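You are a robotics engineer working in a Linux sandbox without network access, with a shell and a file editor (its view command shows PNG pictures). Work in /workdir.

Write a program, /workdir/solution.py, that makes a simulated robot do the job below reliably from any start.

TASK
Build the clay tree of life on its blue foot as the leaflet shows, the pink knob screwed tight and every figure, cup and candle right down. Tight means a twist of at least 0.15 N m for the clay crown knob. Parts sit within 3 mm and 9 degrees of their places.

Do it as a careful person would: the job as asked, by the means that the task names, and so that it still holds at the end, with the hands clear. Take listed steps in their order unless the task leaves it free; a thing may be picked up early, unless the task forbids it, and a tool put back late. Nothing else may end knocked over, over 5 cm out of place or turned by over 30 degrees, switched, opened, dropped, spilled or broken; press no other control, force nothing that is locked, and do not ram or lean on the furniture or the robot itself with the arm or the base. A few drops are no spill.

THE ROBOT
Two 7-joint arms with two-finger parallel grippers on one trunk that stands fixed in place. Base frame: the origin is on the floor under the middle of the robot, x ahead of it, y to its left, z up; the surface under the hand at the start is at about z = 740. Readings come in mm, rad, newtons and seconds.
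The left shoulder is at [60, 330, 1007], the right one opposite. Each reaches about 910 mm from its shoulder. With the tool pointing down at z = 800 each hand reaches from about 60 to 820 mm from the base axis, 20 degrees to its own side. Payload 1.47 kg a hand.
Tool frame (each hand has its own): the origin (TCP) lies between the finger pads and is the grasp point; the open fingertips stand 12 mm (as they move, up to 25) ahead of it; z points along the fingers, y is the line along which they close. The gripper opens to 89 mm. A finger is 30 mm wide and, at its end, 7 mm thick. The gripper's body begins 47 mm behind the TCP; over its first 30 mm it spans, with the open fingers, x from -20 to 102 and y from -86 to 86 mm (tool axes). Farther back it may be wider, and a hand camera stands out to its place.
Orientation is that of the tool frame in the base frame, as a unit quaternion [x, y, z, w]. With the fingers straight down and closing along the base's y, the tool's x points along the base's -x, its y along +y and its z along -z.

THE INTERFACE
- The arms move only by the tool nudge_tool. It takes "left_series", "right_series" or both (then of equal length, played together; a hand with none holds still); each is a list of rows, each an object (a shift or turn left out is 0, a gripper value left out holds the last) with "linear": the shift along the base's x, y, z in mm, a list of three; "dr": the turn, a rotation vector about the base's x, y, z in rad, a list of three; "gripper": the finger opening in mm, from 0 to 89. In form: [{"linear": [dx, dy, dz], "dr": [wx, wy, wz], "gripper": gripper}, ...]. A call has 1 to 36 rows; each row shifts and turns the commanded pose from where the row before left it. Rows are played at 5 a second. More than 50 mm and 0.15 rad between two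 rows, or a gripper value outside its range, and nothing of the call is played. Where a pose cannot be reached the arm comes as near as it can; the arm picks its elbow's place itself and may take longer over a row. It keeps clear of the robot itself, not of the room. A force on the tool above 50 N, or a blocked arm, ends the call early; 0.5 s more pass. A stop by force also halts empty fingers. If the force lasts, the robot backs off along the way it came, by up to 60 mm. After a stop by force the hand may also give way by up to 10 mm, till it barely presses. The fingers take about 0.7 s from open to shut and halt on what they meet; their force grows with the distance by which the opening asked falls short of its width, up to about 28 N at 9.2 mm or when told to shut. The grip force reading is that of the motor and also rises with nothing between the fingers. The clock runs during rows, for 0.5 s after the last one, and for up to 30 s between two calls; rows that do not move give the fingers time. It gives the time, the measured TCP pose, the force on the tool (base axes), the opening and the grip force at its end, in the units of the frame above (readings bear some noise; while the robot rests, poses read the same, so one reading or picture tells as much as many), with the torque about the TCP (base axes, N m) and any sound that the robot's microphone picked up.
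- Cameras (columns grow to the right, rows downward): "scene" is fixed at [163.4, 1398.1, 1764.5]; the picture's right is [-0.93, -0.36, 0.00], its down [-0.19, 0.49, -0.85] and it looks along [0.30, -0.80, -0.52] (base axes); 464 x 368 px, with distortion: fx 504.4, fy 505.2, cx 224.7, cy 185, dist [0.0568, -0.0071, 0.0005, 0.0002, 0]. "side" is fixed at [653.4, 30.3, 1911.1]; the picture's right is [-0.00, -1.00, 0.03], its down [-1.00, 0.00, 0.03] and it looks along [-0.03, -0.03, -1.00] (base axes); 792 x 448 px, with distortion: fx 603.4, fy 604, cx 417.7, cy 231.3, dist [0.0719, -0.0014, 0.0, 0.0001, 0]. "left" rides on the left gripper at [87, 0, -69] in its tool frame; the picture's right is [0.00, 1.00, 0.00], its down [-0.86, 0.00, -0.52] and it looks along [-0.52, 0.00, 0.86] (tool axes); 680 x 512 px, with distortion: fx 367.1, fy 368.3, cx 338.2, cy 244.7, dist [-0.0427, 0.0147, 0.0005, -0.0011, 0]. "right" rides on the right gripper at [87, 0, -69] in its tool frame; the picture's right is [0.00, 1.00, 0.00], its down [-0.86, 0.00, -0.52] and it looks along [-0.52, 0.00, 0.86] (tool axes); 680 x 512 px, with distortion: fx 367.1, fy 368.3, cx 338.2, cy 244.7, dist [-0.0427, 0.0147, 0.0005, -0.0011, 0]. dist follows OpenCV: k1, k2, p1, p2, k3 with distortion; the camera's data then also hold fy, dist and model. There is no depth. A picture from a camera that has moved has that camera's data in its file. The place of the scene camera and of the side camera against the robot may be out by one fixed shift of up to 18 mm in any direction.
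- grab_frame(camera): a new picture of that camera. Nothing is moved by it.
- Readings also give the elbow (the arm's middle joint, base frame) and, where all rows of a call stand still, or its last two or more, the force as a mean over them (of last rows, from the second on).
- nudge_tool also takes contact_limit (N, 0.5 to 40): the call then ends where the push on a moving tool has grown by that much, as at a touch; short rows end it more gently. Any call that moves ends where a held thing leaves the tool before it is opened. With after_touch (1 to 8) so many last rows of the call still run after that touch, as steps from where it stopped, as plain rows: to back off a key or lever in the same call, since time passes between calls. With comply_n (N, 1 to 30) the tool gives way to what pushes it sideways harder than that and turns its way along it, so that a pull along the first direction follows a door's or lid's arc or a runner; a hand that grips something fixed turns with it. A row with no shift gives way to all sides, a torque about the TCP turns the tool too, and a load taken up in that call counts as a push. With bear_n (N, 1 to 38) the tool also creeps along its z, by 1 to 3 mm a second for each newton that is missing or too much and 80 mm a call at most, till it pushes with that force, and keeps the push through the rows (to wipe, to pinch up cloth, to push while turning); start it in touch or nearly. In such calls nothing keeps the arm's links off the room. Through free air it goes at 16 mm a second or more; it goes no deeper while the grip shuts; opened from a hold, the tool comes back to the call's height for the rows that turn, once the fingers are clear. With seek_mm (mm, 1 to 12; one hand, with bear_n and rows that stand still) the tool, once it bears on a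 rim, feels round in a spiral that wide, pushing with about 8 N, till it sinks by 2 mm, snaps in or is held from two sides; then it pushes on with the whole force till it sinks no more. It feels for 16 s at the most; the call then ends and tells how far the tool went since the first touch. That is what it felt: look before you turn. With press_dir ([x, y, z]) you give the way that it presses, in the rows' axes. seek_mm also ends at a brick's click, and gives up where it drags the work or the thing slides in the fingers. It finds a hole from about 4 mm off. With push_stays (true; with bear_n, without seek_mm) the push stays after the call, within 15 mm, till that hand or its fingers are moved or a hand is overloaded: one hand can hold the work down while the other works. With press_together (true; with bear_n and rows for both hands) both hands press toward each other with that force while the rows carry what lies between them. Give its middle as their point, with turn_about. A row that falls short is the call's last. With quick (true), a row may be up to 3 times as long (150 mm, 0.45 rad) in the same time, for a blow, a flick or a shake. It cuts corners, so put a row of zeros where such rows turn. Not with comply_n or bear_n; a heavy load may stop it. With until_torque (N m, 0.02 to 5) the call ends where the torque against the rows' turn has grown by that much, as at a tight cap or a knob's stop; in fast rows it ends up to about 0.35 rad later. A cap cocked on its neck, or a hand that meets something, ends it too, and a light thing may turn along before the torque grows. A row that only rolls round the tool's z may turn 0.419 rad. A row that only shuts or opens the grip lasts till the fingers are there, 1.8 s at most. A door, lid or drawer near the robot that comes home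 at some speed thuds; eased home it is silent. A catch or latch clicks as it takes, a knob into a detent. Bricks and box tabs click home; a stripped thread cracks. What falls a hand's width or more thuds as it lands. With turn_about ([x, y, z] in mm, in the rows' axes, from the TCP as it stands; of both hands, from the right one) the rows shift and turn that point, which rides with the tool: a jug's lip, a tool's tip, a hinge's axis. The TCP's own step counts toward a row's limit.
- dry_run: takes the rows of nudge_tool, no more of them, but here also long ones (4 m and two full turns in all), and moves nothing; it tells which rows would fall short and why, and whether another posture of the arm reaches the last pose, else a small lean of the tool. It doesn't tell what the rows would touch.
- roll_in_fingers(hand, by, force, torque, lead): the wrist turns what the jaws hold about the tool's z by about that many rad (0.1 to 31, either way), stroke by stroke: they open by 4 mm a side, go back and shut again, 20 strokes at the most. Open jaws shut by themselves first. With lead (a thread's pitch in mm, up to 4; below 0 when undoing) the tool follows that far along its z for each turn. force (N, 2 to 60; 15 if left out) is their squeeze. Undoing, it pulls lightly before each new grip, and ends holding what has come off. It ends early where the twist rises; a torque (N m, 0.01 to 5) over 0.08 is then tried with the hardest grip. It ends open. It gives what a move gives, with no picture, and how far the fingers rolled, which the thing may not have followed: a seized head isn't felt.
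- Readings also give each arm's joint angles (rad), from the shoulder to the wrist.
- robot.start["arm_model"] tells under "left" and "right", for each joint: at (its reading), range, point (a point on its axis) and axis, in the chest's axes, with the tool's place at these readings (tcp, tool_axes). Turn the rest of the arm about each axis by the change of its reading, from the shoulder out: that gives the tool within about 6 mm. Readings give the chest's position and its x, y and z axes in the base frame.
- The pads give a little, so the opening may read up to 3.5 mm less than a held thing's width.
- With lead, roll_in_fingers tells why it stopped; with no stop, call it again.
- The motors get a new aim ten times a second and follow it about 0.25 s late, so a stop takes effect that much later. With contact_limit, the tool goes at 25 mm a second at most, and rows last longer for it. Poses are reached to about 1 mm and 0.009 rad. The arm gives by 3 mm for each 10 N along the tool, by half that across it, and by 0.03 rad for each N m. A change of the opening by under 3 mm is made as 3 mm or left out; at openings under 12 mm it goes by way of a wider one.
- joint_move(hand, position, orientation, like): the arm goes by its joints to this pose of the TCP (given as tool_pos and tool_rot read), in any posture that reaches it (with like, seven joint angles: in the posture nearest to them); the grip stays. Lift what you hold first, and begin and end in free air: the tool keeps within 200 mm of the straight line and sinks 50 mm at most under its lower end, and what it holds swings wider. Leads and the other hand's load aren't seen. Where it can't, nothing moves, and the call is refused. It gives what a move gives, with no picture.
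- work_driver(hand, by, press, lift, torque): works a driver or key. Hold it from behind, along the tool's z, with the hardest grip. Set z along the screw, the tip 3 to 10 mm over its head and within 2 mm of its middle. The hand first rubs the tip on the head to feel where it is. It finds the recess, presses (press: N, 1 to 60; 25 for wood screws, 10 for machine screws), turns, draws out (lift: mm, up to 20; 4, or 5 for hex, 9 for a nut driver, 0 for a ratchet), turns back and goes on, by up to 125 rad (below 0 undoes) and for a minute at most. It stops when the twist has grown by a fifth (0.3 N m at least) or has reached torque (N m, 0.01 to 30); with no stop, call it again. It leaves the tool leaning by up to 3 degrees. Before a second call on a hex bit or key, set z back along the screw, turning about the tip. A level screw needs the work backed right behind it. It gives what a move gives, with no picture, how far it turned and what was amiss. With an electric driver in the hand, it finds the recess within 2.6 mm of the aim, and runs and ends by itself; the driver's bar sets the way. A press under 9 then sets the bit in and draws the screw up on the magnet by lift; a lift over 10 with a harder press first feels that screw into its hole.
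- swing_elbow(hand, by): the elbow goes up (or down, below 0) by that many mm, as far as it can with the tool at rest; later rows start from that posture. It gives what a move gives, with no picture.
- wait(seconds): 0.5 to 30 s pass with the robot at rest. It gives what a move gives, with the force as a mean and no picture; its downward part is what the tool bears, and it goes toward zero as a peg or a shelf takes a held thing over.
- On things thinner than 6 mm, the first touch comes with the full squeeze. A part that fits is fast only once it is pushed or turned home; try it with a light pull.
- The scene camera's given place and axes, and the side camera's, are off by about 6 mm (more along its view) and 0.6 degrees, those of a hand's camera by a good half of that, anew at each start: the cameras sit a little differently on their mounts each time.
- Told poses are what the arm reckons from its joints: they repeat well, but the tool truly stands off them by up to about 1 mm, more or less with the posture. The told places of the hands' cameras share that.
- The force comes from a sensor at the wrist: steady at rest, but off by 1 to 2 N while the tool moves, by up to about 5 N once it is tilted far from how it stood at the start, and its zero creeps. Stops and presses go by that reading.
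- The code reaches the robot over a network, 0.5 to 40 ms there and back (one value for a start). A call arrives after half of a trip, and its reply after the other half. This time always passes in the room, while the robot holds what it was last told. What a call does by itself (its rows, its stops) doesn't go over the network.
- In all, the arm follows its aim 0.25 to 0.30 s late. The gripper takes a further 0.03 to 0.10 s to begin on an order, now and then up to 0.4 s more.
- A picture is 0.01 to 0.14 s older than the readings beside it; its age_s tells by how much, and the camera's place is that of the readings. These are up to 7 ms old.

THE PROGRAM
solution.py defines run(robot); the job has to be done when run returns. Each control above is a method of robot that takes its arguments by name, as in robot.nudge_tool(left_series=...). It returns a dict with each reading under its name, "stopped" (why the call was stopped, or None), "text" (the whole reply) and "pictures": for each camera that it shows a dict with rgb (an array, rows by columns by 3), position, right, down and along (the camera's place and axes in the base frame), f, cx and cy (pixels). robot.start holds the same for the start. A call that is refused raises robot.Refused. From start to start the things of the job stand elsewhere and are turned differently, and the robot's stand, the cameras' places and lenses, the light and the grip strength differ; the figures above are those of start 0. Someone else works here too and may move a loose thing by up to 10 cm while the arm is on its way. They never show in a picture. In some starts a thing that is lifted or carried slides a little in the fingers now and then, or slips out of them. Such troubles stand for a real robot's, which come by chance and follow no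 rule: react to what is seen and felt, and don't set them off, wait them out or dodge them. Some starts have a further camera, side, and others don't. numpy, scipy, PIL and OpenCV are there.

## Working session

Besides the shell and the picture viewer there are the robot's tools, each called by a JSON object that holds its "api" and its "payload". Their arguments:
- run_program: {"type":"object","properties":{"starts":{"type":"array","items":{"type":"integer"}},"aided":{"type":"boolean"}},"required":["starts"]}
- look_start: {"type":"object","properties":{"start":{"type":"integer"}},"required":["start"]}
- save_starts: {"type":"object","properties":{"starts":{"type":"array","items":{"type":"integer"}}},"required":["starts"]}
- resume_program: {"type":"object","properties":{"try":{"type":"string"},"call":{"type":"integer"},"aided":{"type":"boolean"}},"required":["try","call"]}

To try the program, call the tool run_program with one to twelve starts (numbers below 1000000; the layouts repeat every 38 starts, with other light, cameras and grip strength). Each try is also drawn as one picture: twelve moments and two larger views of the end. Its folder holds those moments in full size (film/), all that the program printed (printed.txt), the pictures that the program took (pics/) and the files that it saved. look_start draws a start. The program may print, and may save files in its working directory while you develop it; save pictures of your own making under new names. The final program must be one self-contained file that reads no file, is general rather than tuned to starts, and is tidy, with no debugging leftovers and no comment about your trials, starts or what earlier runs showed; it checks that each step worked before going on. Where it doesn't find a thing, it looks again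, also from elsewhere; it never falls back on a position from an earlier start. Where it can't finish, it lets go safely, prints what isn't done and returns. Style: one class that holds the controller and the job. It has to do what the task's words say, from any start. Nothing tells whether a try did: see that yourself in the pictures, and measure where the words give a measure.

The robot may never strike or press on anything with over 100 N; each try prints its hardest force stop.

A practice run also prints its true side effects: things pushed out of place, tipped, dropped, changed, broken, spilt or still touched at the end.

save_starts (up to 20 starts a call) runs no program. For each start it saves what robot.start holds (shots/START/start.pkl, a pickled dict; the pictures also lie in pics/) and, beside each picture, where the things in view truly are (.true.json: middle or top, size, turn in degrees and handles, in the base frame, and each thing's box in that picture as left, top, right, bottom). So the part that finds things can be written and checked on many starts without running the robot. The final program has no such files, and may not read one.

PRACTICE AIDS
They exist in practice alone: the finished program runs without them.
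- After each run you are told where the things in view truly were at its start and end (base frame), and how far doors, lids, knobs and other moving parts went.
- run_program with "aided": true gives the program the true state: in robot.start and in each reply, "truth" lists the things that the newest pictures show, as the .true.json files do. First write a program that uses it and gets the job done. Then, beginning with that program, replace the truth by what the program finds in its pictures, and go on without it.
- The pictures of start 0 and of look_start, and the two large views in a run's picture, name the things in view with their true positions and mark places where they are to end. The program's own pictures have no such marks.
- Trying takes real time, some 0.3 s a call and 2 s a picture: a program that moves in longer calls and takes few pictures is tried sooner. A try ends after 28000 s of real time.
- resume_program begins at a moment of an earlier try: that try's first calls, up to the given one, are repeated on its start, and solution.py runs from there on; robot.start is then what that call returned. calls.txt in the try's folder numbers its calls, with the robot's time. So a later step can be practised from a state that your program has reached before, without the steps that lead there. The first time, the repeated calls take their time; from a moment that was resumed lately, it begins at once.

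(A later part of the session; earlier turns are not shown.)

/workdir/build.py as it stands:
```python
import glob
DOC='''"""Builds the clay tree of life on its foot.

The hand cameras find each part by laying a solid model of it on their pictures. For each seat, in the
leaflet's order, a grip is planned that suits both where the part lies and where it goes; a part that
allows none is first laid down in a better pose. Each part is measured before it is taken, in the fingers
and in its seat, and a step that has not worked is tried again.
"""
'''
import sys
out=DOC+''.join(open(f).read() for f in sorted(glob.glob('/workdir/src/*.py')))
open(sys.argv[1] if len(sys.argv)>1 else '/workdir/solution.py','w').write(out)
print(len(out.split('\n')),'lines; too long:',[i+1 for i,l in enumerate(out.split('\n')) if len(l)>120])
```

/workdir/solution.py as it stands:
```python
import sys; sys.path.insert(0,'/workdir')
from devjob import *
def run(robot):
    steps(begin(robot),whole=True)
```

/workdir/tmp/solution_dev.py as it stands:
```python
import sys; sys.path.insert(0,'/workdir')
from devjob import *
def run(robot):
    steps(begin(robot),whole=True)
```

```bash
cd /workdir && cp solution.py tmp/solution_dev.py && python3 build.py && sed -n 1,530p solution.py
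```

```text
2339 lines; too long: []
"""Builds the clay tree of life on its foot.

The hand cameras find each part by laying a solid model of it on their pictures. For each seat, in the
leaflet's order, a grip is planned that suits both where the part lies and where it goes; a part that
allows none is first laid down in a better pose. Each part is measured before it is taken, in the fingers
and in its seat, and a step that has not worked is tried again.
"""
import collections
import contextlib
import functools
import itertools
import time
from types import SimpleNamespace as Record

import cv2
import numpy as np
from scipy.spatial import ConvexHull, cKDTree
from scipy.spatial.distance import cdist
from scipy.spatial.transform import Rotation

HANDS = ("left", "right")
X, Y, Z = np.eye(3)


# ---------------------------------------------------------------- poses (4 x 4, mm)

def pose(position=(0, 0, 0), axes=None):
    matrix = np.eye(4)
    matrix[:3, 3] = position
    if axes is not None:
        matrix[:3, :3] = axes
    return matrix


def shift(x=0.0, y=0.0, z=0.0):
    return pose((x, y, z))


def spin(vector):
    return cv2.Rodrigues(np.asarray(vector, float))[0]


def turn(axis, degrees):
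    return pose(axes=spin(np.radians(degrees) * unit(axis)))


def unit(vector):
    return np.asarray(vector, float) / (np.linalg.norm(vector) + 1e-12)


def inverse(matrix):
    return pose(-matrix[:3, :3].T @ matrix[:3, 3], matrix[:3, :3].T)


def apply(matrix, points):
    return np.asarray(points) @ matrix[:3, :3].T + matrix[:3, 3]


def moved(matrix, step, centre):
    """The pose shifted by step[:3] and turned by step[3:] about centre."""
    axes = spin(step[3:])
    return pose(centre + step[:3] - axes @ centre, axes) @ matrix


def rotation_between(start, end):
    return Rotation.from_matrix(end[:3, :3] @ start[:3, :3].T).as_rotvec()


def distance(a, b):
    return float(np.linalg.norm(a[:3, 3] - b[:3, 3]))


def angle(a, b):
    """Degrees between two directions."""
    return float(np.degrees(np.arccos(np.clip(unit(a) @ unit(b), -1, 1))))


def heading(vector):
    return float(np.degrees(np.arctan2(vector[1], vector[0])))


def wrap(value, period=360):
    return (value + period / 2) % period - period / 2


def aligning(source, target):
    """The smallest rotation that takes one direction into another."""
    return turn(np.cross(source, target) + 1e-9 * X, angle(source, target))


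def blend(start, end, share):
    return pose(start[:3, 3] + share * (end[:3, 3] - start[:3, 3]),
                spin(share * rotation_between(start, end)) @ start[:3, :3])


# ---------------------------------------------------------------- convex solids

def solid(colour, points, at=None):
    """The convex hull of the points, with its face planes."""
    points = np.asarray(points, float)
    if at is not None:
        points = apply(at, points)
    hull = ConvexHull(points)
    planes = hull.equations[np.unique(hull.equations.round(3), axis=0, return_index=True)[1]]
    points = points[hull.vertices]
    centre = (points.min(0) + points.max(0)) / 2
    return Record(colour=COLOURS.index(colour), points=points, normals=planes[:, :3],
                  offsets=planes[:, 3], centre=centre,
                  radius=np.linalg.norm(points - centre, axis=1).max())


def lathe(profile, sides=24):
    """Points of a turned shape with this (radius, height) profile."""
    around = (np.arange(sides) + 0.5) * 2 * np.pi / sides
    grow = 1.5 / (0.5 + np.cos(np.pi / sides))
    return [(grow * r * np.cos(a), grow * r * np.sin(a), z) for r, z in profile for a in around]


def egg(radii, rings=7, sides=14):
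    rise = np.linspace(-1.4, 1.4, rings)
    return np.array(lathe(zip(np.cos(rise), np.sin(rise)), sides)) * radii * 1.015


def slab(outline, near, far):
    """Points of an (x, z) outline drawn out along y."""
    return [(x, y, z) for x, z in outline for y in (near, far)]


def box(xs, ys, zs):
    return list(itertools.product(xs, ys, zs))


def cast(solids, origin, directions):
    """For rays from one origin: how far they get, and the index of the solid hit (or -1)."""
    depth = np.full(len(directions), np.inf)
    index = np.full(len(directions), -1)
    for number, piece in enumerate(solids):
        offset = piece.centre - origin
        near = np.flatnonzero(offset @ offset - (directions @ offset) ** 2 < piece.radius ** 2)
        if not len(near):
            continue
        slope = directions[near] @ piece.normals.T
        reach = -(piece.normals @ origin + piece.offsets) / np.where(slope == 0, 1e-12, slope)
        enter = np.where(slope < 0, reach, -np.inf).max(1)
        leave = np.where(slope >= 0, reach, np.inf).min(1)
        hit = (enter < leave) & (enter > 0) & (enter < depth[near])
        depth[near[hit]] = enter[hit]
        index[near[hit]] = number
    return depth, index


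# ---------------------------------------------------------------- paints
# Each paint is a mix of blobs over log(red / green), log(blue / green) and log(brightness):
# its name, the blob's weight, its middle and the lower triangle of its spread.

COLOURS = ("table", "floor", "rack", "orange", "yellow", "teal", "pink", "red", "purple", "green",
           "blue", "white", "dark")
WOOD = np.array([140.0, 108.0, 72.0])
PALETTE = (
    ("table", 1.22, (0.240, -0.366, 4.745), (0.025, 0.001, 0.035, -0.033, 0.004, 0.100)),
    ("table", 0.53, (0.248, -0.359, 4.609), (0.027, 0.002, 0.039, -0.034, 0.003, 0.145)),
    ("table", 0.26, (0.250, -0.369, 4.308), (0.036, 0.005, 0.051, -0.038, 0.038, 0.193)),
    ("floor", 0.50, (0.517, -0.309, 4.244), (0.044, -0.004, 0.053, -0.038, 0.046, 0.186)),
    ("rack", 0.18, (0.363, -0.514, 4.437), (0.037, -0.030, 0.068, -0.076, 0.056, 0.175)),
    ("rack", 0.82, (0.314, -0.483, 4.869), (0.026, -0.004, 0.036, -0.083, 0.019, 0.131)),
    ("orange", 0.30, (0.768, -0.970, 4.433), (0.058, -0.084, 0.158, -0.164, 0.054, 0.232)),
    ("orange", 0.37, (0.724, -0.745, 4.471), (0.064, -0.110, 0.129, -0.079, -0.060, 0.227)),
    ("orange", 0.33, (0.747, -0.790, 3.825), (0.097, -0.129, 0.202, -0.044, -0.086, 0.310)),
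    ("orange", 0.12, (0.740, -0.540, 3.380), (0.110, -0.080, 0.220, -0.030, -0.160, 0.220)),
    ("yellow", 0.15, (0.390, -0.910, 3.470), (0.060, -0.010, 0.180, -0.020, -0.150, 0.210)),
    ("yellow", 0.24, (0.316, -0.905, 4.749), (0.061, -0.048, 0.122, -0.134, -0.020, 0.174)),
    ("yellow", 0.46, (0.318, -1.235, 4.468), (0.043, -0.085, 0.254, -0.153, -0.136, 0.341)),
    ("yellow", 0.31, (0.394, -1.598, 4.300), (0.057, 0.061, 0.308, -0.191, -0.048, 0.249)),
    ("teal", 0.26, (-0.231, -0.153, 3.736), (0.159, -0.017, 0.100, 0.063, -0.016, 0.423)),
    ("teal", 0.24, (-0.578, -0.020, 4.324), (0.189, -0.017, 0.042, 0.119, 0.053, 0.296)),
    ("teal", 0.50, (-0.287, -0.045, 4.478), (0.071, -0.009, 0.037, 0.017, 0.022, 0.294)),
    ("pink", 0.43, (0.896, 0.297, 4.601), (0.157, 0.094, 0.061, -0.132, 0.096, 0.163)),
    ("pink", 0.33, (0.902, 0.310, 4.119), (0.165, 0.105, 0.059, -0.070, -0.020, 0.265)),
    ("pink", 0.23, (0.870, 0.179, 3.626), (0.177, 0.051, 0.112, -0.030, 0.076, 0.405)),
    ("red", 0.36, (1.119, -0.273, 3.569), (0.153, 0.026, 0.141, 0.093, -0.104, 0.296)),
    ("red", 0.42, (1.226, -0.277, 4.144), (0.097, 0.014, 0.123, -0.048, 0.167, 0.177)),
    ("red", 0.22, (0.826, -0.138, 4.295), (0.285, -0.024, 0.071, -0.163, 0.048, 0.318)),
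    ("purple", 0.32, (0.296, 0.308, 4.515), (0.091, 0.143, 0.113, -0.167, 0.063, 0.179)),
    ("purple", 0.28, (0.360, 0.430, 4.092), (0.111, 0.128, 0.103, -0.076, 0.121, 0.271)),
    ("purple", 0.40, (0.490, 0.658, 3.958), (0.078, 0.069, 0.063, 0.064, 0.021, 0.302)),
    ("green", 0.46, (-0.201, -0.771, 4.447), (0.036, 0.030, 0.078, 0.016, 0.053, 0.181)),
    ("green", 0.06, (-0.194, -0.659, 4.215), (0.136, -0.088, 0.162, -0.071, 0.088, 0.231)),
    ("green", 0.13, (-0.504, -0.693, 4.096), (0.090, 0.027, 0.107, -0.009, -0.072, 0.281)),
    ("green", 0.35, (-0.163, -0.790, 3.792), (0.076, 0.054, 0.153, -0.066, -0.055, 0.354)),
    ("blue", 0.35, (-0.055, 0.367, 4.367), (0.080, -0.108, 0.106, -0.015, -0.160, 0.280)),
    ("blue", 0.55, (-0.160, 0.541, 3.924), (0.098, -0.033, 0.075, 0.034, 0.038, 0.320)),
    ("blue", 0.10, (0.034, 0.161, 2.618), (0.148, 0.069, 0.152, -0.007, 0.053, 0.160)),
    ("white", 0.39, (0.127, -0.170, 4.577), (0.035, -0.006, 0.067, -0.045, 0.107, 0.229)),
    ("white", 0.61, (0.113, -0.165, 5.027), (0.029, -0.004, 0.034, -0.083, 0.043, 0.158)),
    ("dark", 0.26, (0.357, -0.590, 3.356), (0.208, -0.098, 0.186, -0.063, 0.006, 0.236)),
    ("dark", 0.56, (0.191, -0.240, 3.682), (0.083, -0.058, 0.121, 0.058, -0.091, 0.261)),
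    ("dark", 0.17, (0.140, -0.156, 4.204), (0.047, -0.019, 0.058, -0.111, 0.058, 0.199)),
)


# ---------------------------------------------------------------- the parts
# A part's z points up as it sits in the tree; its origin is on the face that it sits on.

PEG = 13.0
RACK_TOP = 22.0
FOOT_TOP = 19.7
CANDLE_HOLE = 16.0


def barrel_profile(end, belly, height):
    shoulder = end + 0.75 * (belly - end)
    return [(end, 0), (shoulder, height / 4), (belly, height / 2), (shoulder, height * 3 / 4), (end, height)]


def barrel(colour, end, belly, height):
    return solid(colour, lathe(barrel_profile(end, belly, height)))


def bead_shape(colour, end, belly, height):
    """A barrel with a bore, put together from wedges."""
    rings = np.reshape(lathe(barrel_profile(end, belly, height) + [(8.2, 0), (8.2, height)]), (7, 24, 3))
    return [solid(colour, [*rings[:5].take((k, k + 1, k + 2), 1, mode="wrap").reshape(-1, 3),
                           *rings[5:].take((k, k + 2), 1, mode="wrap").reshape(-1, 3)]) for k in range(0, 24, 2)]


def peg():
    return solid("dark", lathe([(2.2, -PEG), (3.4, 2 - PEG), (3.4, 0)], 16))


def socket(bottom, top, at):
    return solid("yellow", lathe([(8.85, bottom), (8.85, top)]), at)


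def foot_shape():
    return [solid("blue", lathe([(74.85, 0), (74.85, 14.8), (70, 19.7)], 48)),
            solid("green", lathe([(33.7, 19.7), (21, 27)], 32)),
            solid("green", lathe([(21, 27), (20, 35.8)], 32)),
            solid("dark", box((-4.95, 4.95), (-4.95, 4.95), (35.8, 143.6))
                  + box((-3.1, 3.1), (-3.1, 3.1), (148.8,))),
            solid("dark", lathe([(2.9, 148.8), (2.9, 160.4), (1.7, 161.9)], 12)),
            *(socket(19.7, 35, shift(x, y)) for x in (-39, 39) for y in (-39, 39))]


def bough_shape(span, top, leafy):
    solids = [barrel("green", 19.2, 22.3, 23.9)]
    for side in (turn(Z, 0), turn(Z, 180)):
        elbow = np.vstack([egg(8.75) + (span - 4.8, 0, 12), egg(8.75) + (span, 0, 17.5)])
        solids += [solid("green", lathe([(8.75, 18), (8.75, span - 4.8)]), side @ shift(z=12) @ turn(Y, 90)),
                   solid("green", elbow, side),
                   solid("green", lathe([(8.65, 17.5), (8.65, top - 17.3)]), side @ shift(span)),
                   socket(top - 17.3, top, side @ shift(span))]
        if leafy:
            leaf = slab([(0, -2), (5.6, 3), (8, 10.8), (0, 25.7), (-8, 10.8), (-5.6, 3)], -2.3, 2.3)
            solids += [socket(20, 37.1, side @ shift(95)),
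                       solid("green", leaf, side @ shift(44.6, 0, 20.8) @ turn(Y, -8.4)),
                       solid("green", leaf, side @ shift(61.2, 0, 20.8) @ turn(Y, 26.5))]
    return solids


def marigold_shape():
    petal = [point for r, z in ((16.2, 9), (17.3, 17.9), (12.7, 21.1))
             for point in ((0, 0, z), (r, 0, z), (0.836 * r, 0.224 * r, z), (0.836 * r, -0.224 * r, z))]
    return [peg(), solid("orange", lathe([(7.1, 0), (8, 6.6)], 16)),
            solid("orange", lathe([(9.7, 6.6), (13.9, 9)], 12)),
            solid("orange", lathe([(6.8, 21), (4.8, 23.7), (1, 24.9)], 12)),
            *(solid("orange", petal, turn(Z, 30 * k)) for k in range(12))]


def bird_shape():
    wing = [(6.3, 16.7), (-0.1, 20.9), (-8.6, 17.2), (-0.4, 12.6)]
    return [peg(), solid("yellow", lathe([(7.45, 0), (5.2, 7.65)], 16)),
            solid("teal", egg((9.4, 10, 14)), shift(0, 0, 16.7) @ turn(Y, 74.3) @ turn(Z, 90)),
            solid("teal", egg(6.55), shift(8.8, 0, 29.2)),
            solid("orange", lathe([(1.95, 15.1), (0.3, 20.6)], 8), shift(z=29.2) @ turn(Y, 90)),
            solid("pink", slab([(-9.4, 22.9), (-14.2, 33.5), (-19.6, 27.5), (-12.6, 18.3)], -3.1, 3.1)),
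            solid("yellow", slab(wing, 9.4, 10.5)), solid("yellow", slab(wing, -9.4, -10.5))]


def sun_shape():
    middle = shift(z=33)
    return [peg(), solid("yellow", lathe([(9, 0), (6.2, 14)], 16)),
            solid("yellow", lathe([(9, -5.5), (18, -4), (18, 4), (9, 5.5)]), middle @ turn(X, 90)),
            *(solid("orange", slab([(-6, 17.5), (6, 17.5), (0, 28.4)], -3.05, 3.05), middle @ turn(Y, 30 * k))
              for k in range(-5, 6))]


def cup_shape():
    return [peg(), solid("blue", lathe([(8, 0), (17.8, 4.7), (17.8, 7.8)])),
            solid("white", lathe([(12.45, 7.8), (12.35, 22.9)]))]


def candle_shape(colour, length):
    return [solid(colour, lathe([(6.85, 0), (6.85, length - 5.5), (2.6, length)]))]


def leaflet_shape():
    return [solid("white", box((0, 2), (-210, 210), (0, 300)), shift(z=5) @ turn(Y, 30)),
            solid("white", box((2, 150), (-210, 210), (0, 4)))]


def finger_reach(width):
    """How far the fingertips stand ahead of the TCP at this opening."""
    return np.sqrt(55 ** 2 - (width / 2 - 9) ** 2) - 30.04


def rounded(half, back, front, radius, near, far):
    arc = np.linspace(0, np.pi / 2, 4)
    return slab([(side * (half - radius + radius * np.cos(a)), z + way * radius * (np.sin(a) - 1))
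                 for side in (-1, 1) for z, way in ((back, -1), (front, 1)) for a in arc], near, far)


FINGER = [solid("dark", rounded(15, -38.3, -1.5, 3.1, 0, 2)),
          solid("dark", rounded(16, -41.3, 0, 3.9, 2, 6.85)),
          solid("dark", rounded(8.1, -50, -9.4, 3.8, 6.85, 13.7)),
          solid("dark", lathe([(6, -13.5), (6, 13.5)], 12), shift(0, 10.8, -46) @ turn(Y, 90))]
KNUCKLE = [solid("dark", box((-15, 15), (3, 22), (-42,)) + box((-15, 15), (-2, 45), (-75,)))]


def finger_places(tool, width):
    return [tool @ turn(Z, side) @ shift(0, width / 2, finger_reach(width)) for side in (0, 180)]


def finger_bodies(tool, width):
    return [(FINGER + KNUCKLE, place) for place in finger_places(tool, width)]


def skin(solids, spacing):
    """Points spread over the outside of the solids."""
    points = []
    for piece in solids:
        for a, b, c in piece.points[ConvexHull(piece.points).simplices]:
            count = int(np.linalg.norm([b - a, c - b, a - c], axis=1).max() / spacing * 1.5) + 1
            u, v = np.triu_indices(count + 1)
            points.append(a + np.outer(u / count, b - a) + np.outer(1 - v / count, c - a))
    points = np.concatenate(points)
    points = points[np.unique(np.round(points / spacing), axis=0, return_index=True)[1]]
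    for piece in solids:
        points = points[(points @ piece.normals.T + piece.offsets).max(1) > -0.5]
    return points


def kind(name, solids, count, key, centre, period=0, tilts=(0,), stem=0.0):
    """key: the colours that give it away, near centre; period: degrees after which it looks alike;
    tilts: about how it may lie; stem: how deep it stands in a hole."""
    corners = np.concatenate([piece.points for piece in solids])
    size = np.linalg.norm(corners - centre, axis=1).max()
    return Record(name=name, solids=solids, count=count, key=[COLOURS.index(c) for c in key],
                  centre=np.array(centre, float), period=period, tilts=tilts, small=size < 60, stem=stem,
                  corners=corners, size=size, looks={},
                  skin=skin(solids, 2.5 if size < 60 else 4 if size < 200 else 12))


KINDS = {each.name: each for each in (
    kind("foot", foot_shape(), 1, ["blue", "green"], (0, 0, 20), 90),
    kind("rack", [solid("rack", box((-110, 110), (-70, 70), (0, RACK_TOP)))], 2, ["rack"], (0, 0, 22), 180),
    kind("leaflet", leaflet_shape(), 1, ["white"], (40, 0, 70), 360),
    kind("wide bough", bough_shape(145, 49.1, True), 1, ["green"], (0, 0, 22), 180, (0, 112)),
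    kind("narrow bough", bough_shape(57, 47.3, False), 1, ["green"], (0, 0, 22), 180, (0, 112)),
    kind("short bead", bead_shape("red", 18.3, 21, 21.8), 1, ["red"], (0, 0, 11), 0, (0, 90)),
    kind("tall bead", bead_shape("purple", 18.3, 21, 43.7), 1, ["purple"], (0, 0, 22), 0, (0, 90)),
    kind("knob", [barrel("pink", 15.7, 17.6, 17.9), solid("pink", lathe([(10.8, 17.9), (10.8, 33.3)]))],
         1, ["pink"], (0, 0, 14), 0, (0, 90, 108, 180)),
    kind("marigold", marigold_shape(), 4, ["orange"], (0, 0, 14), 30, (0, 61, 84, 120, 162, 180), PEG),
    kind("bird", bird_shape(), 2, ["teal"], (2, 0, 19), 360, (0, 60, 82, 105, 135, 165), PEG),
    kind("sun", sun_shape(), 1, ["yellow"], (0, 0, 31), 180, (0, 65, 93, 180), PEG),
    kind("cup", cup_shape(), 4, ["blue", "white"], (0, 0, 11), 0, (0, 49, 80, 109, 180), PEG),
    kind("long candle", candle_shape("yellow", 75), 2, ["yellow"], (0, 0, 40), 0, (0, 90), CANDLE_HOLE),
    kind("short candle", candle_shape("red", 55), 2, ["red"], (0, 0, 30), 0, (0, 90), CANDLE_HOLE))}

# ---------------------------------------------------------------- pictures

def colour_features(rgb):
    logs = np.log(np.asarray(rgb, np.float32) + 8)
    return np.stack([logs[..., 0] - logs[..., 1], logs[..., 2] - logs[..., 1],
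                     np.log(np.mean(rgb, -1) + 8)], -1)


def colour_table():
    """For each of 64 x 64 x 64 colours, the chance of each paint."""
    grid = np.stack(np.meshgrid(*[np.arange(64) * 4 + 1.5] * 3, indexing="ij"), -1)
    features = colour_features(grid.reshape(-1, 3))
    chances = np.full((len(features), len(COLOURS)), 1e-5, np.float32)
    for name, weight, mean, (a, b, c, d, e, f) in PALETTE:
        spread = np.array([[a, 0, 0], [b, c, 0], [d, e, f]])
        away = ((features - mean) @ np.linalg.inv(spread).T) ** 2
        chances[:, COLOURS.index(name)] += weight / (a * c * f) * (1 + away.sum(1) / 8) ** -5.5
    return chances / chances.sum(1, keepdims=True)


CHANCES = colour_table()


def chances_of(rgb):
    cell = np.clip(rgb, 0, 255).astype(np.int32) >> 2
    return CHANCES[(cell[..., 0] << 12) + (cell[..., 1] << 6) + cell[..., 2]]


def straightened(picture):
    """The picture without lens distortion, and its focal length and centre."""
    f, cx, cy = picture["f"], picture["cx"], picture["cy"]
    lens = np.array([[f, 0, cx], [0, picture.get("fy", f), cy], [0, 0, 1]])
    ideal = np.array([[f, 0, cx], [0, f, cy], [0, 0, 1]])
    maps = cv2.initUndistortRectifyMap(lens, np.array(picture.get("dist", np.zeros(5)), float), None,
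                                       ideal, picture["rgb"].shape[1::-1], cv2.CV_32FC1)
    rgb = cv2.remap(np.float32(picture["rgb"]), *maps, cv2.INTER_CUBIC, borderMode=cv2.BORDER_REPLICATE)
    return np.clip(rgb, 0, 255), f, np.array([cx, cy])


def camera_pose(picture):
    axes = np.column_stack([picture["right"], picture["down"], picture["along"]])
    return pose(picture["position"], Rotation.from_matrix(axes).as_matrix())


def wood_gain(rgb):
    """Factors that bring the table's colour in this picture to the palette's."""
    pixels = rgb[::3, ::3].reshape(-1, 3)
    features = colour_features(pixels)
    centre = colour_features(WOOD)[:2]
    for width in (0.16, 0.08, 0.05):
        wood = (np.abs(features[:, :2] - centre).max(1) < width) & (pixels[:, 1] > 45)
        if wood.sum() < 200:
            return np.ones(3)
        centre = np.median(features[wood, :2], 0)
    return WOOD / np.median(pixels[wood], 0)


def project(view, points):
    local = apply(inverse(view.pose), points)
    return local[..., :2] / np.maximum(local[..., 2:], 1) * view.f + view.centre


def rays(view, pixels):
    local = np.column_stack([(np.reshape(pixels, (-1, 2)) - view.centre) / view.f,
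                             np.ones(np.size(pixels) // 2)])
    return local @ view.pose[:3, :3].T / np.linalg.norm(local, axis=1, keepdims=True)


def at_height(view, pixel, height):
    direction = rays(view, pixel)[0]
    return view.pose[:3, 3] + direction * (height - view.pose[2, 3]) / min(direction[2], -1e-3)


def in_picture(view, pixels, margin=0):
    return ((pixels >= margin) & (pixels <= np.array(view.rgb.shape[1::-1]) - 1 - margin)).all(-1)


def sample(image, pixels):
    pixels = np.float32(pixels)
    return cv2.remap(image, pixels[..., 0], pixels[..., 1], cv2.INTER_LINEAR,
                     borderMode=cv2.BORDER_REPLICATE)


def first_hit(view, bodies, pixels):
    """Depth and colour (-1: nothing) of what the posed bodies show at these pixels."""
    directions = rays(view, pixels)
    depth = np.full(len(directions), np.inf)
    colour = np.full(len(directions), -1)
    for solids, place in bodies:
        reach, index = cast(solids, apply(inverse(place), view.pose[:3, 3]), directions @ place[:3, :3])
        nearer = reach < depth
        depth[nearer] = reach[nearer]
        colour[nearer] = np.array([piece.colour for piece in solids])[index[nearer]]
    return depth, colour


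def outline(view, solids, place, others=(), spacing=2.0):
    """Visible colour edges of a posed body: points, outward image normals, inner colours."""
    points, normals, colours = [], [], []
    for piece in solids:
        corners = apply(place, piece.points)
        if apply(inverse(view.pose), corners)[:, 2].min() < 20:
            continue
        pixels = project(view, corners)
        ring = cv2.convexHull(np.float32(pixels), returnPoints=False).ravel()
        ring = np.append(ring, ring[0])
        sides = np.diff(pixels[ring], axis=0)
        lengths = np.linalg.norm(sides, axis=1) + 1e-9
        ends = np.cumsum(lengths)
        along = np.arange(spacing / 2, ends[-1], max(spacing, ends[-1] / 300))
        side = np.searchsorted(ends, along)
        share = (1 - (ends[side] - along) / lengths[side])[:, None]
        points.append(corners[ring[side]] * (1 - share) + corners[ring[side + 1]] * share)
        normals.append(sides[side, ::-1] * (1, -1) / lengths[side, None])
        colours.append(np.full(len(side), piece.colour))
    if not points:
        return np.zeros((0, 3)), np.zeros((0, 2)), np.zeros(0, int)
    points, normals, colours = map(np.concatenate, (points, normals, colours))
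    pixels = project(view, points)
    probes = np.concatenate([pixels + normals * step for step in (-1.0, 0.7, 2.2)])
    depth, seen = (a.reshape(3, -1) for a in first_hit(view, [(solids, place)], probes))
    own = np.linalg.norm(points - view.pose[:3, 3], axis=1)
    keep = in_picture(view, pixels, 6) & (seen[0] == colours) & (seen[1:] != colours).all(0)
    keep &= depth[1] > own - 1.5
    depth, seen = (a.reshape(3, -1) for a in first_hit(view, others, probes))
    keep &= (depth > own).all(0) & (seen[1:] != colours).all(0)
    return points[keep], normals[keep], colours[keep]


def find_edges(view, points, normals, colours, reach):
    """How far along its normal each outline point's edge lies in the picture, and how clearly."""
    steps = np.arange(-reach - 2, reach + 2.01, 0.5)
    profile = sample(view.rgb, project(view, points)[:, None] + normals[:, None] * steps[:, None])
    inside = np.take_along_axis(chances_of(profile), colours[:, None, None], 2)[..., 0]
    slope = np.linalg.norm(profile[:, 5:-3] - profile[:, 3:-5], axis=2)
    drop = np.clip((inside[:, :-8] + inside[:, 1:-7] - inside[:, 7:-1] - inside[:, 8:]) / 2, 0, 1)
    steps = steps[4:-4]
    peak = np.zeros(slope.shape, bool)
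    peak[:, 1:-1] = (slope[:, 1:-1] >= slope[:, :-2]) & (slope[:, 1:-1] >= slope[:, 2:])
    merit = peak * drop * np.minimum(slope / 12, 1)
    best = np.clip((merit * np.exp(-(steps / reach) ** 2)).argmax(1), 1, len(steps) - 2)
    rows = np.arange(len(best))
    before, top, after = (slope[rows, best + k] for k in (-1, 0, 1))
    fine = np.clip(0.25 * (after - before) / np.maximum(2 * top - before - after, 1e-6), -0.25, 0.25)
    return steps[best] + fine, merit[rows, best]


def edge_terms(view, solids, place, others, reach, centre, spacing=2.0):
    """Edge offsets, their weights and their slopes against a move of the body about centre."""
    points, normals, colours = outline(view, solids, place, others, spacing)
    if not len(points):
        return np.zeros(0), np.zeros(0), np.zeros((0, 6))
    offsets, merit = find_edges(view, points, normals, colours, reach)
    local = apply(inverse(view.pose), points)
    pull = np.column_stack([normals, -(normals * local[:, :2]).sum(1) / local[:, 2]])
    pull = (pull * view.f / local[:, 2:]) @ view.pose[:3, :3].T
    return offsets, merit, np.column_stack([pull, np.cross(points - centre, pull)])


# ---------------------------------------------------------------- finding things
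```

```bash
cd /workdir && sed -n 530,960p solution.py
```

```text
def spread_directions(count):
    height = 1 - (2 * np.arange(count) + 1) / count
    around = np.arange(count) * np.pi * (3 - 5 ** 0.5)
    return np.column_stack([np.cos(around), np.sin(around), 0 * height]) * np.sqrt(1 - height ** 2)[:, None] \
        + np.outer(height, Z)


DIRECTIONS = spread_directions(300)


def develop(view, rgb):
    view.rgb = np.float32(rgb)
    cell = np.clip(cv2.GaussianBlur(view.rgb, (0, 0), 0.7), 0, 255).astype(np.int32) >> 2
    view.cell = (cell[..., 0] << 12) + (cell[..., 1] << 6) + cell[..., 2]


def make_view(picture, place, gain, fingers):
    rgb, f, centre = straightened(picture)
    view = Record(f=f, centre=centre, pose=place, fingers=fingers)
    develop(view, rgb * gain)
    view.hidden = silhouette(view, fingers, 3)
    return view


def silhouette(view, bodies, grow=0):
    mask = np.zeros(view.rgb.shape[:2], np.uint8)
    for solids, place in bodies:
        for piece in solids:
            corners = apply(place, piece.points)
            if apply(inverse(view.pose), corners)[:, 2].min() > 5:
                cv2.fillConvexPoly(mask, cv2.convexHull(np.int32(project(view, corners).round())), 1)
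    return cv2.dilate(mask, np.ones((2 * grow + 1, 2 * grow + 1), np.uint8)) > 0


def pixels_of(view, points):
    """Rows and columns of the points, and whether they are in open view."""
    pixels = project(view, points)
    inside = in_picture(view, pixels)
    columns, rows = np.moveaxis(np.where(inside[..., None], pixels + 0.5, 0).astype(int), -1, 0)
    return rows, columns, inside & ~view.hidden[rows, columns]


def look_of(sort, direction):
    """Evenly spread points on and just round the kind as seen from one of the DIRECTIONS."""
    if direction not in sort.looks:
        frame = pose(sort.centre + DIRECTIONS[direction] * 3000) @ aligning(Z, -DIRECTIONS[direction])
        flat = apply(inverse(frame), sort.corners)[:, :2]
        step = np.sqrt(np.ptp(flat, axis=0).prod() / 400)
        lines = (np.arange(a - 2.5 * step, b + 3 * step, step) for a, b in zip(flat.min(0), flat.max(0)))
        grid = np.stack(np.meshgrid(*lines, [3000.0]), -1).reshape(-1, 3) @ frame[:3, :3].T
        grid /= np.linalg.norm(grid, axis=1, keepdims=True)
        depth, index = cast(sort.solids, frame[:3, 3], grid)
        hit = np.flatnonzero(index >= 0)
        gap, nearest = cKDTree(3000 * grid[hit]).query(3000 * grid)
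        keep = (gap == 0) | (gap > 1.2 * step) & (gap < 2.5 * step)
        source = hit[nearest[keep]]
        sort.looks[direction] = Record(
            points=frame[:3, 3] + grid[keep] * depth[source, None], inside=gap[keep] == 0, area=step ** 2,
            colours=np.array([piece.colour for piece in sort.solids])[index[source]])
    return sort.looks[direction]


def agreement(sort, places, views, ground=-np.inf, others=()):
    """For each pose: the area whose colour is right less the area where it is wrong, and the area seen."""
    places = np.asarray(places)
    gain, area = np.zeros((2, len(places)))
    centres = places[:, :3, :3] @ sort.centre + places[:, :3, 3]
    for view in views:
        toward = np.einsum("nji,nj->ni", places[:, :3, :3], view.pose[:3, 3] - centres)
        nearest = (toward @ DIRECTIONS.T).argmax(1)
        for direction in np.unique(nearest):
            look, group = look_of(sort, direction), nearest == direction
            world = look.points @ places[group, :3, :3].transpose(0, 2, 1) + places[group, None, :3, 3]
            rows, columns, open_ = pixels_of(view, world)
            open_ &= world[..., 2] > ground - np.where(look.inside, 0.5, 50)
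            if others:
                depth = first_hit(view, others, project(view, world))[0].reshape(open_.shape)
                open_ &= depth > np.linalg.norm(world - view.pose[:3, 3], axis=2) - np.where(look.inside, 1.5, 6)
            chance = CHANCES[view.cell[rows, columns], look.colours]
            gain[group] += look.area * (np.where(look.inside, 2 * chance - 1, -1.5 * chance) * open_).sum(1)
            area[group] += look.area * (open_ & look.inside).sum(1)
    return gain / len(views), area / len(views)


def climb(sort, places, views, ground, moves, scales):
    """Moves each pose for as long as that makes it agree better with the views."""
    places = np.array(places)
    rows = np.arange(len(places))
    for scale in scales:
        steps = [np.zeros(6)] + [way * scale * np.array(move, float) for move in moves for way in (-1, 1)]
        centres = places[:, :3, :3] @ sort.centre + places[:, :3, 3]
        frames = [turn(Z, heading(place[:3, 0]))[:3, :3] for place in places]
        tries = np.array([[moved(place, np.r_[frame @ step[:3], step[3:]], centre) for step in steps]
                          for place, centre, frame in zip(places, centres, frames)])
        gain = agreement(sort, tries.reshape(-1, 4, 4), views, ground)[0].reshape(len(places), -1)
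        places, best = tries[rows, gain.argmax(1)], gain.max(1)
    return places[np.argsort(-best)]


def leeway(sizes, frame=np.eye(4)):
    """The covariance of a pose, from its spread in mm and degrees along a frame's axes."""
    moves = np.kron(np.eye(2), frame[:3, :3]) * np.r_[sizes[:3], np.radians(sizes[3:])]
    return moves @ moves.T


def fit(sort, place, views, freedom, others=(), reaches=(5, 3, 2, 2), ground=None):
    """Lays the outline on the pictures' edges; freedom is the pose's covariance, or its spread in the base's axes."""
    start, centre = place, apply(place, sort.centre)
    firmness = np.linalg.inv(freedom if np.ndim(freedom) == 2 else leeway(freedom))
    for reach in reaches:
        middle = apply(place, sort.centre)
        terms = [edge_terms(view, sort.solids, place, [*view.fingers, *others], reach, middle) for view in views]
        offsets, merit, slopes = (np.concatenate(column) for column in zip(*terms))
        drift = np.r_[middle - centre, rotation_between(start, place)]
        prior, pull = firmness, -firmness @ drift
        if ground is not None:
            corners = apply(place, sort.corners)
            lowest = corners[corners[:, 2].argmin()]
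            row = np.r_[Z, np.cross(lowest - middle, Z)]
            prior, pull = prior + np.outer(row, row), pull + row * (ground - lowest[2])
        step = np.zeros(6)
        for width in (reach, reach / 2, reach / 3):
            weights = 0.5 * merit / (1 + ((offsets - slopes @ step) / width) ** 2) ** 2
            normal = slopes.T @ (slopes * weights[:, None]) + prior
            step = np.linalg.solve(normal, slopes.T @ (weights * offsets) + pull)
        place = moved(place, step, middle)
    matched = (merit > 0.2) & (np.abs(offsets - slopes @ step) < 1.2)
    gain, area = (value[0] for value in agreement(sort, [place], views, others=others))
    return Record(kind=sort, pose=place, edges=matched.sum() / max(len(matched), 20), gain=gain,
                  colour=gain / max(area, 1), area=area)


def best_views(views, point, count):
    """The nearest views that have the point in open sight."""
    around = point + np.array([(0, 0, 0), (12, 0, 0), (-12, 0, 0), (0, 12, 0), (0, -12, 0)])
    views = [view for view in views if pixels_of(view, around)[2].all()]
    return sorted(views, key=lambda view: np.linalg.norm(view.pose[:3, 3] - point))[:count]


def claims(view, things):
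    """For each pixel, one bit for each paint that known things account for there."""
    bits = np.zeros(view.rgb.shape[:2], np.int32)
    for thing in things:
        for colour in {piece.colour for piece in thing.kind.solids}:
            pieces = [piece for piece in thing.kind.solids if piece.colour == colour]
            bits[silhouette(view, [(pieces, thing.pose)], 2)] |= -1 if thing.kind.name == "leaflet" else 1 << colour
    return bits


def colour_maps(views, grid, heights, known=()):
    """How well the views agree on each paint at the points of a level grid, at each height."""
    total = np.zeros((len(heights), *grid.shape[:2], len(COLOURS)), np.float32)
    count = np.full((*total.shape[:3], 1), 0.2, np.float32)
    for view in views:
        bits = claims(view, known)
        for level, height in enumerate(heights):
            rows, columns, open_ = pixels_of(view, np.dstack([grid, np.full(grid.shape[:2], height)]))
            rows, columns = rows[open_], columns[open_]
            free = ~bits[rows, columns, None] >> np.arange(len(COLOURS)) & 1
            total[level, open_] += CHANCES[view.cell[rows, columns]] * free
            count[level, open_] += 1
    return total / count


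def level_grid(low, high):
    return np.stack(np.meshgrid(*(np.arange(a, b, 4.0) for a, b in zip(low, high)), indexing="ij"), -1)


def table_outline(views, height):
    """The corners of the largest stretch of wood in front of the robot."""
    grid = level_grid((100, -900), (1300, 900))
    wood = colour_maps(views, grid, [height])[0][..., [COLOURS.index("table"), COLOURS.index("rack")]].sum(-1) > 0.6
    _, labels, sizes, _ = cv2.connectedComponentsWithStats(cv2.erode(np.uint8(wood), np.ones((3, 3))))
    top = np.float32(grid[labels == 1 + sizes[1:, cv2.CC_STAT_AREA].argmax()])
    return cv2.boxPoints(cv2.minAreaRect(top))


def backdrop(table):
    """Points on what stands along the table's far edge, and on the shelf above it."""
    far = table.corners[:, 0].max()
    section = [(far - 80, z) for z in range(0, 600, 20)] + [(x, 590) for x in np.arange(far - 170, far - 80, 20)]
    return np.array([(x, y, table.height + z) for x, z in section for y in range(-800, 801, 20)])


def inset(corners, point):
    """How far the point lies inside the outline."""
    return cv2.pointPolygonTest(corners, (float(point[0]), float(point[1])), True)


def in_field(table, point):
    """Whether the point lies on the open part of the table."""
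    return inset(table.corners, point) > -3 and point[0] < table.corners[:, 0].max() - 130


def spots(sort, grid, maps, table):
    """Places on the table where the kind's key colour gathers."""
    blur = 1.5 if sort.small else 3 if "bough" in sort.name else 10
    strength = np.max([cv2.GaussianBlur(level, (0, 0), blur) - cv2.GaussianBlur(level, (0, 0), 4 * blur)
                       for level in maps[..., sort.key].sum(-1)], 0)
    reach = int(4 * blur) | 1
    peaks = (strength >= cv2.dilate(strength, np.ones((reach, reach)))) & (strength > 0.1)
    found = grid[peaks][np.argsort(-strength[peaks])]
    return [spot for spot in found if in_field(table, spot) or sort.name == "leaflet"][:4 * sort.count + 8]


def attitudes(sort, tilt):
    """Ways in which the kind may stand or lie at this tilt."""
    period = max(sort.period, 1)
    if tilt % 180 == 0 or not sort.small:
        return [turn(Z, yaw) @ turn(X, tilt) for yaw in range(0, 360 if tilt % 180 else period, 10)]
    return [turn(Z, yaw) @ turn(Y, tilt) @ turn(Z, roll) for roll in range(0, period, 45) for yaw in range(0, 360, 20)]


def sight_line(sort, view, point):
    """The direction in which the view has the kind's key colour, close to the point."""
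    pixel = project(view, point)
    radius = min(sort.size, 60) * view.f / np.linalg.norm(point - view.pose[:3, 3])
    offsets = np.stack(np.meshgrid(*[np.linspace(-radius, radius, 25)] * 2), -1).reshape(-1, 2)
    offsets = offsets[np.linalg.norm(offsets, axis=1) <= radius]
    for _ in range(3):
        near = np.clip(pixel + offsets, 0, np.array(view.cell.shape[::-1]) - 1).astype(int)
        weights = CHANCES[view.cell[near[:, 1], near[:, 0]]][:, sort.key].sum(1) + 1e-6
        pixel = pixel + weights @ offsets / weights.sum()
    return rays(view, pixel)[0]


def resting(sort, attitude, origin, direction, ground):
    """The pose in which the kind rests on the ground with its centre on a line."""
    centre = apply(attitude, sort.centre)
    height = ground + centre[2] - (sort.corners @ attitude[2, :3]).min()
    return pose(origin + direction * (height - origin[2]) / direction[2] - centre) @ attitude


def step_under(point, others):
    """How far the rack or the foot under this point stands above the table."""
    for other in others:
        x, y, _ = np.abs(apply(inverse(other.pose), point))
        if other.kind.name == "rack" and x < 108 and y < 68:
            return RACK_TOP
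        if other.kind.name == "foot" and np.hypot(x, y) < 72:
            return FOOT_TOP
    return 0


def locate(sort, spot, views, table, others):
    """The best reading of the views as a thing of this kind at about this spot, or None."""
    middle = np.r_[spot[:2], table.height + 22]
    views = best_views(views, middle, 4)
    if not views:
        return None
    step = step_under(middle, others) * sort.small
    ground = table.height + step
    line = (views[0].pose[:3, 3], sight_line(sort, views[0], middle)) if sort.small else (middle, Z)
    rests = [(tilt, ground) for tilt in sort.tilts] + [(0, ground - sort.stem)] * bool(step == RACK_TOP and sort.stem)
    stride = np.clip(sort.size / 12, 2.5, 12)
    moves = [(stride, 0, 0, 0, 0, 0), (0, stride, 0, 0, 0, 0), (0, 0, 0, 0, 0, stride / sort.size)]
    for scales in [(3, 2, 2, 1, 1, 0.5, 0.5)] if sort.small else [(6, 4, 4, 2, 2, 2, 1), (2, 1, 1, 1, 0.5)]:
        groups = [np.array([resting(sort, each, *line, level) for each in attitudes(sort, tilt)])
                  for tilt, level in rests]
        places = np.concatenate([group[np.argsort(-agreement(sort, group, views, ground)[0])[:6]] for group in groups])
        places = climb(sort, places, views, ground, moves, scales)
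        line = (apply(places[0], sort.centre), Z)
    gain, area = agreement(sort, places, views, ground)
    if gain[0] <= 0.15 * area[0]:
        return None
    starts, found, bodies = [], [], bodies_of(others)
    for place in places[gain > 0.75 * gain[0]]:
        if len(starts) < 4 and all(difference(sort, place, other) > 25 for other in starts):
            starts.append(place)
            standing = abs(place[2, 2]) > 0.999
            if standing:
                found.append(fit(sort, place, views, (8, 8, 0.05, 0.02, 0.02, 15), bodies, (8, 5, 3, 2, 2)))
            if not standing or "bough" in sort.name and found[-1].edges < 0.5:
                found.append(fit(sort, place, views, (6, 6, 6, 20, 20, 20), bodies, (5, 4, 3, 2, 2), ground))
    return max(found, key=merit_of)


def remeasure(thing, views, table, others):
    """The best reading of the views as this thing at about its known pose, or None."""
    sort, bodies = thing.kind, bodies_of(others)
    standing = abs(thing.pose[2, 2]) > 0.999 and thing.pose[2, 3] < table.height + RACK_TOP + 3
    freedom = (4, 4, 0.3, 0.05, 0.05, 10) if standing else (4, 4, 2, 12, 12, 12)
    readings = [fit(sort, thing.pose, views, freedom, bodies, (9, 6, 4, 3, 2)),
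                locate(sort, centre_of(thing), views, table, others)]
    readings = [each for each in readings if each and each.edges > 0.4 and each.colour > 0.1
                and not any(overlap(each, other) for other in others)]
    return max(readings, key=merit_of, default=None)


def absent(thing, views, others):
    """Whether the views have the thing's place in open sight, and show something else there."""
    gain, area = (value[0] for value in agreement(thing.kind, [thing.pose], views, others=others))
    return area > 0.25 * thing.kind.size ** 2 and gain < -0.25 * area


def shifted(thing, view, others):
    """Whether the view shows the thing away from its known pose."""
    found = fit(thing.kind, thing.pose, [view], (3, 3, 0.1, 0.1, 0.1, 5), others, (9, 6, 4, 2))
    return found.area > 60 and (found.edges < 0.25 or np.linalg.norm(centre_of(found) - centre_of(thing)) > 3)


def fit_held(sort, place, views, tool, lean):
    """The pose of a part in the fingers: about as expected, unless it has clearly slid along the pads.

    Only a second view tells much of its distance from the camera."""
    lens, middle = views[0].pose[:3, 3], apply(place, sort.centre)
    x, _, z = tool[:3, :3].T @ (middle - lens)
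    sight, yaw = tool @ turn(Y, np.degrees(np.arctan2(x, z))), leeway((0, 0, 0, 0, 0, 3), place)
    freedom = leeway((2, 1, 0.1 if len(views) == 1 else 2, lean / 3, lean, lean / 3), sight) + yaw
    steady = fit(sort, place, views, freedom, reaches=(12, 9, 6, 4, 3, 2))
    if steady.edges > 0.7:
        return steady

    def nearness(candidate):
        return 1 / np.sum((apply(candidate, sort.centre) - lens) ** 2)

    pivot, starts = apply(tool, (0, 0, 12)) if sort.size > 60 else middle, []
    for degrees in range(-60, 61, 10):
        places = [moved(place, np.r_[tool[:3, :3] @ (x, 0, z), np.radians(degrees) * tool[:3, 1]], pivot)
                  for x in range(-15, 16, 3) for z in range(-9, 19, 3)]
        gains = agreement(sort, places, views)[0] * list(map(nearness, places))
        starts.append((gains.max(), places[gains.argmax()]))
    freedom = leeway((4, 0.5, 4, 2, 10, 2), tool) + yaw
    slid = max((fit(sort, start, views, freedom, reaches=(12, 9, 6, 4, 3, 2, 2))
                for _, start in sorted(starts, key=lambda each: -each[0])[:7]),
               key=lambda found: merit_of(found) * nearness(found.pose))
    clear = slid.edges > max(0.42, steady.edges + 0.25) and slid.colour > steady.colour - 0.05
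    return slid if clear else steady


def in_sight(lens, points, blockers):
    """Whether nothing stands between the lens and the points."""
    spans = np.linalg.norm(np.subtract(points, lens), axis=1)
    directions = np.subtract(points, lens) / spans[:, None]
    return all((cast(solids, apply(inverse(place), lens), directions @ place[:3, :3])[0] > spans - 3).all()
               for solids, place in blockers)


def difference(sort, a, b):
    """Degrees by which two poses of the kind look turned."""
    lean = angle(a[:3, 2], b[:3, 2])
    if not sort.period:
        return lean
    righted = aligning(b[:3, 2], a[:3, 2]) @ b
    return max(lean, abs(wrap(heading(a[:3, :3].T @ righted[:3, 0]), sort.period)))


def merit_of(thing):
    return thing.gain * (0.3 + thing.edges) * (1.08 if thing.pose[2, 2] > 0.999 else 1)


def centre_of(thing):
    return apply(thing.pose, thing.kind.centre)


def bodies_of(things):
    return [(thing.kind.solids, thing.pose) for thing in things]


def overlap(a, b):
    """Whether two readings claim the same room."""
    small, large = sorted((a, b), key=lambda thing: thing.kind.size)
    if np.linalg.norm(centre_of(a) - centre_of(b)) > small.kind.size + large.kind.size:
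        return False
    points = apply(inverse(large.pose) @ small.pose, small.kind.skin)
    inside = np.any([(points @ piece.normals.T + piece.offsets).max(1) < 1.5 for piece in large.kind.solids], 0)
    return inside.mean() > (0.45 if large.kind.name == "rack" and small.kind.small else 0.2)


def credible(thing, table):
    """Whether a reading is clear enough for the place where it lies."""
    middle = centre_of(thing)
    if len(thing.kind.tilts) == 1:
        return thing.edges > 0.2 and inset(table.corners, middle) > 0
    return in_field(table, middle) and thing.edges > (0.42 if inset(table.corners, middle) > 15 else 0.55)


def detect(views, table, wanted, known=()):
    """Up to the wanted number of things of each kind, apart from those that are known."""
    grid = level_grid(table.corners.min(0) - 20, table.corners.max(0) + 20)
    things = list(known)
    for names in (["foot", "rack", "leaflet"], ["wide bough"], ["narrow bough"],
                  [name for name, sort in KINDS.items() if sort.small]):
        sorts = [KINDS[name] for name in names if wanted.get(name)]
        if not sorts:
            continue
        maps = colour_maps(views, grid, table.height + np.array([10, 22, 34, 46]), things)
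        readings = [locate(sort, spot, views, table, things)
                    for sort in sorts for spot in spots(sort, grid, maps, table)]
        for thing in sorted(filter(None, readings), key=merit_of, reverse=True):
            room = wanted[thing.kind.name] - sum(other.kind is thing.kind for other in things[len(known):])
            if room and credible(thing, table) and not any(overlap(thing, other) for other in things):
                things.append(thing)
    return things[len(known):]


def calibrate(shots, things, reaches):
    """The move of a hand camera, in its own axes, that lays its fingers and the upright things on its pictures.

    Returns that move and how far the table lies above where the things were taken to stand."""
    spread = np.r_[4, 4, 4, np.radians([0.5] * 3), 2, np.tile([3, 3, 0.05], len(things))]
    values = np.zeros(len(spread))
    for reach in reaches:
        mount, rows = moved(np.eye(4), values[:6], np.zeros(3)), []
        places = [moved(thing.pose, np.r_[x, y, values[6], 0, 0, yaw], thing.pose[:3, 3])
                  for thing, (x, y, yaw) in zip(things, values[7:].reshape(-1, 3))]
        bodies = [(thing.kind.solids, place) for thing, place in zip(things, places)]
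        for shot in shots:
            view = Record(**{**vars(shot), "pose": shot.pose @ mount})
            targets = [(FINGER, place, [(KNUCKLE, place)], None) for _, place in view.fingers]
            targets += [(*body, view.fingers + bodies[:k] + bodies[k + 1:], 7 + 3 * k) for k, body in enumerate(bodies)]
            for solids, place, others, column in targets:
                offsets, merit, slopes = edge_terms(view, solids, place, others, reach, place[:3, 3], 4.0)
                row = np.zeros((len(offsets), len(spread)))
                about_lens = slopes[:, 3:] + np.cross(place[:3, 3] - view.pose[:3, 3], slopes[:, :3])
                row[:, :3], row[:, 3:6] = -slopes[:, :3] @ view.pose[:3, :3], -about_lens @ view.pose[:3, :3]
                if column:
                    row[:, [column, column + 1, 6, column + 2]] = slopes[:, [0, 1, 2, 5]]
                rows.append((offsets, merit * (1 if column else 0.2), row))
        offsets, merit, slopes = (np.concatenate(column) for column in zip(*rows))
        step = np.zeros(len(spread))
        for width in (reach, reach / 2, reach / 3):
            weights = merit / (1 + ((offsets - slopes @ step) / width) ** 2) ** 2
            step = np.linalg.solve(slopes.T @ (slopes * weights[:, None]) + np.diag(spread ** -2),
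                                   slopes.T @ (weights * offsets) - values / spread ** 2)
        values += step
    return moved(np.eye(4), values[:6], np.zeros(3)), values[6]
# ---------------------------------------------------------------- the arms

DOWN = pose(axes=np.diag([1.0, -1.0, -1.0]))
```

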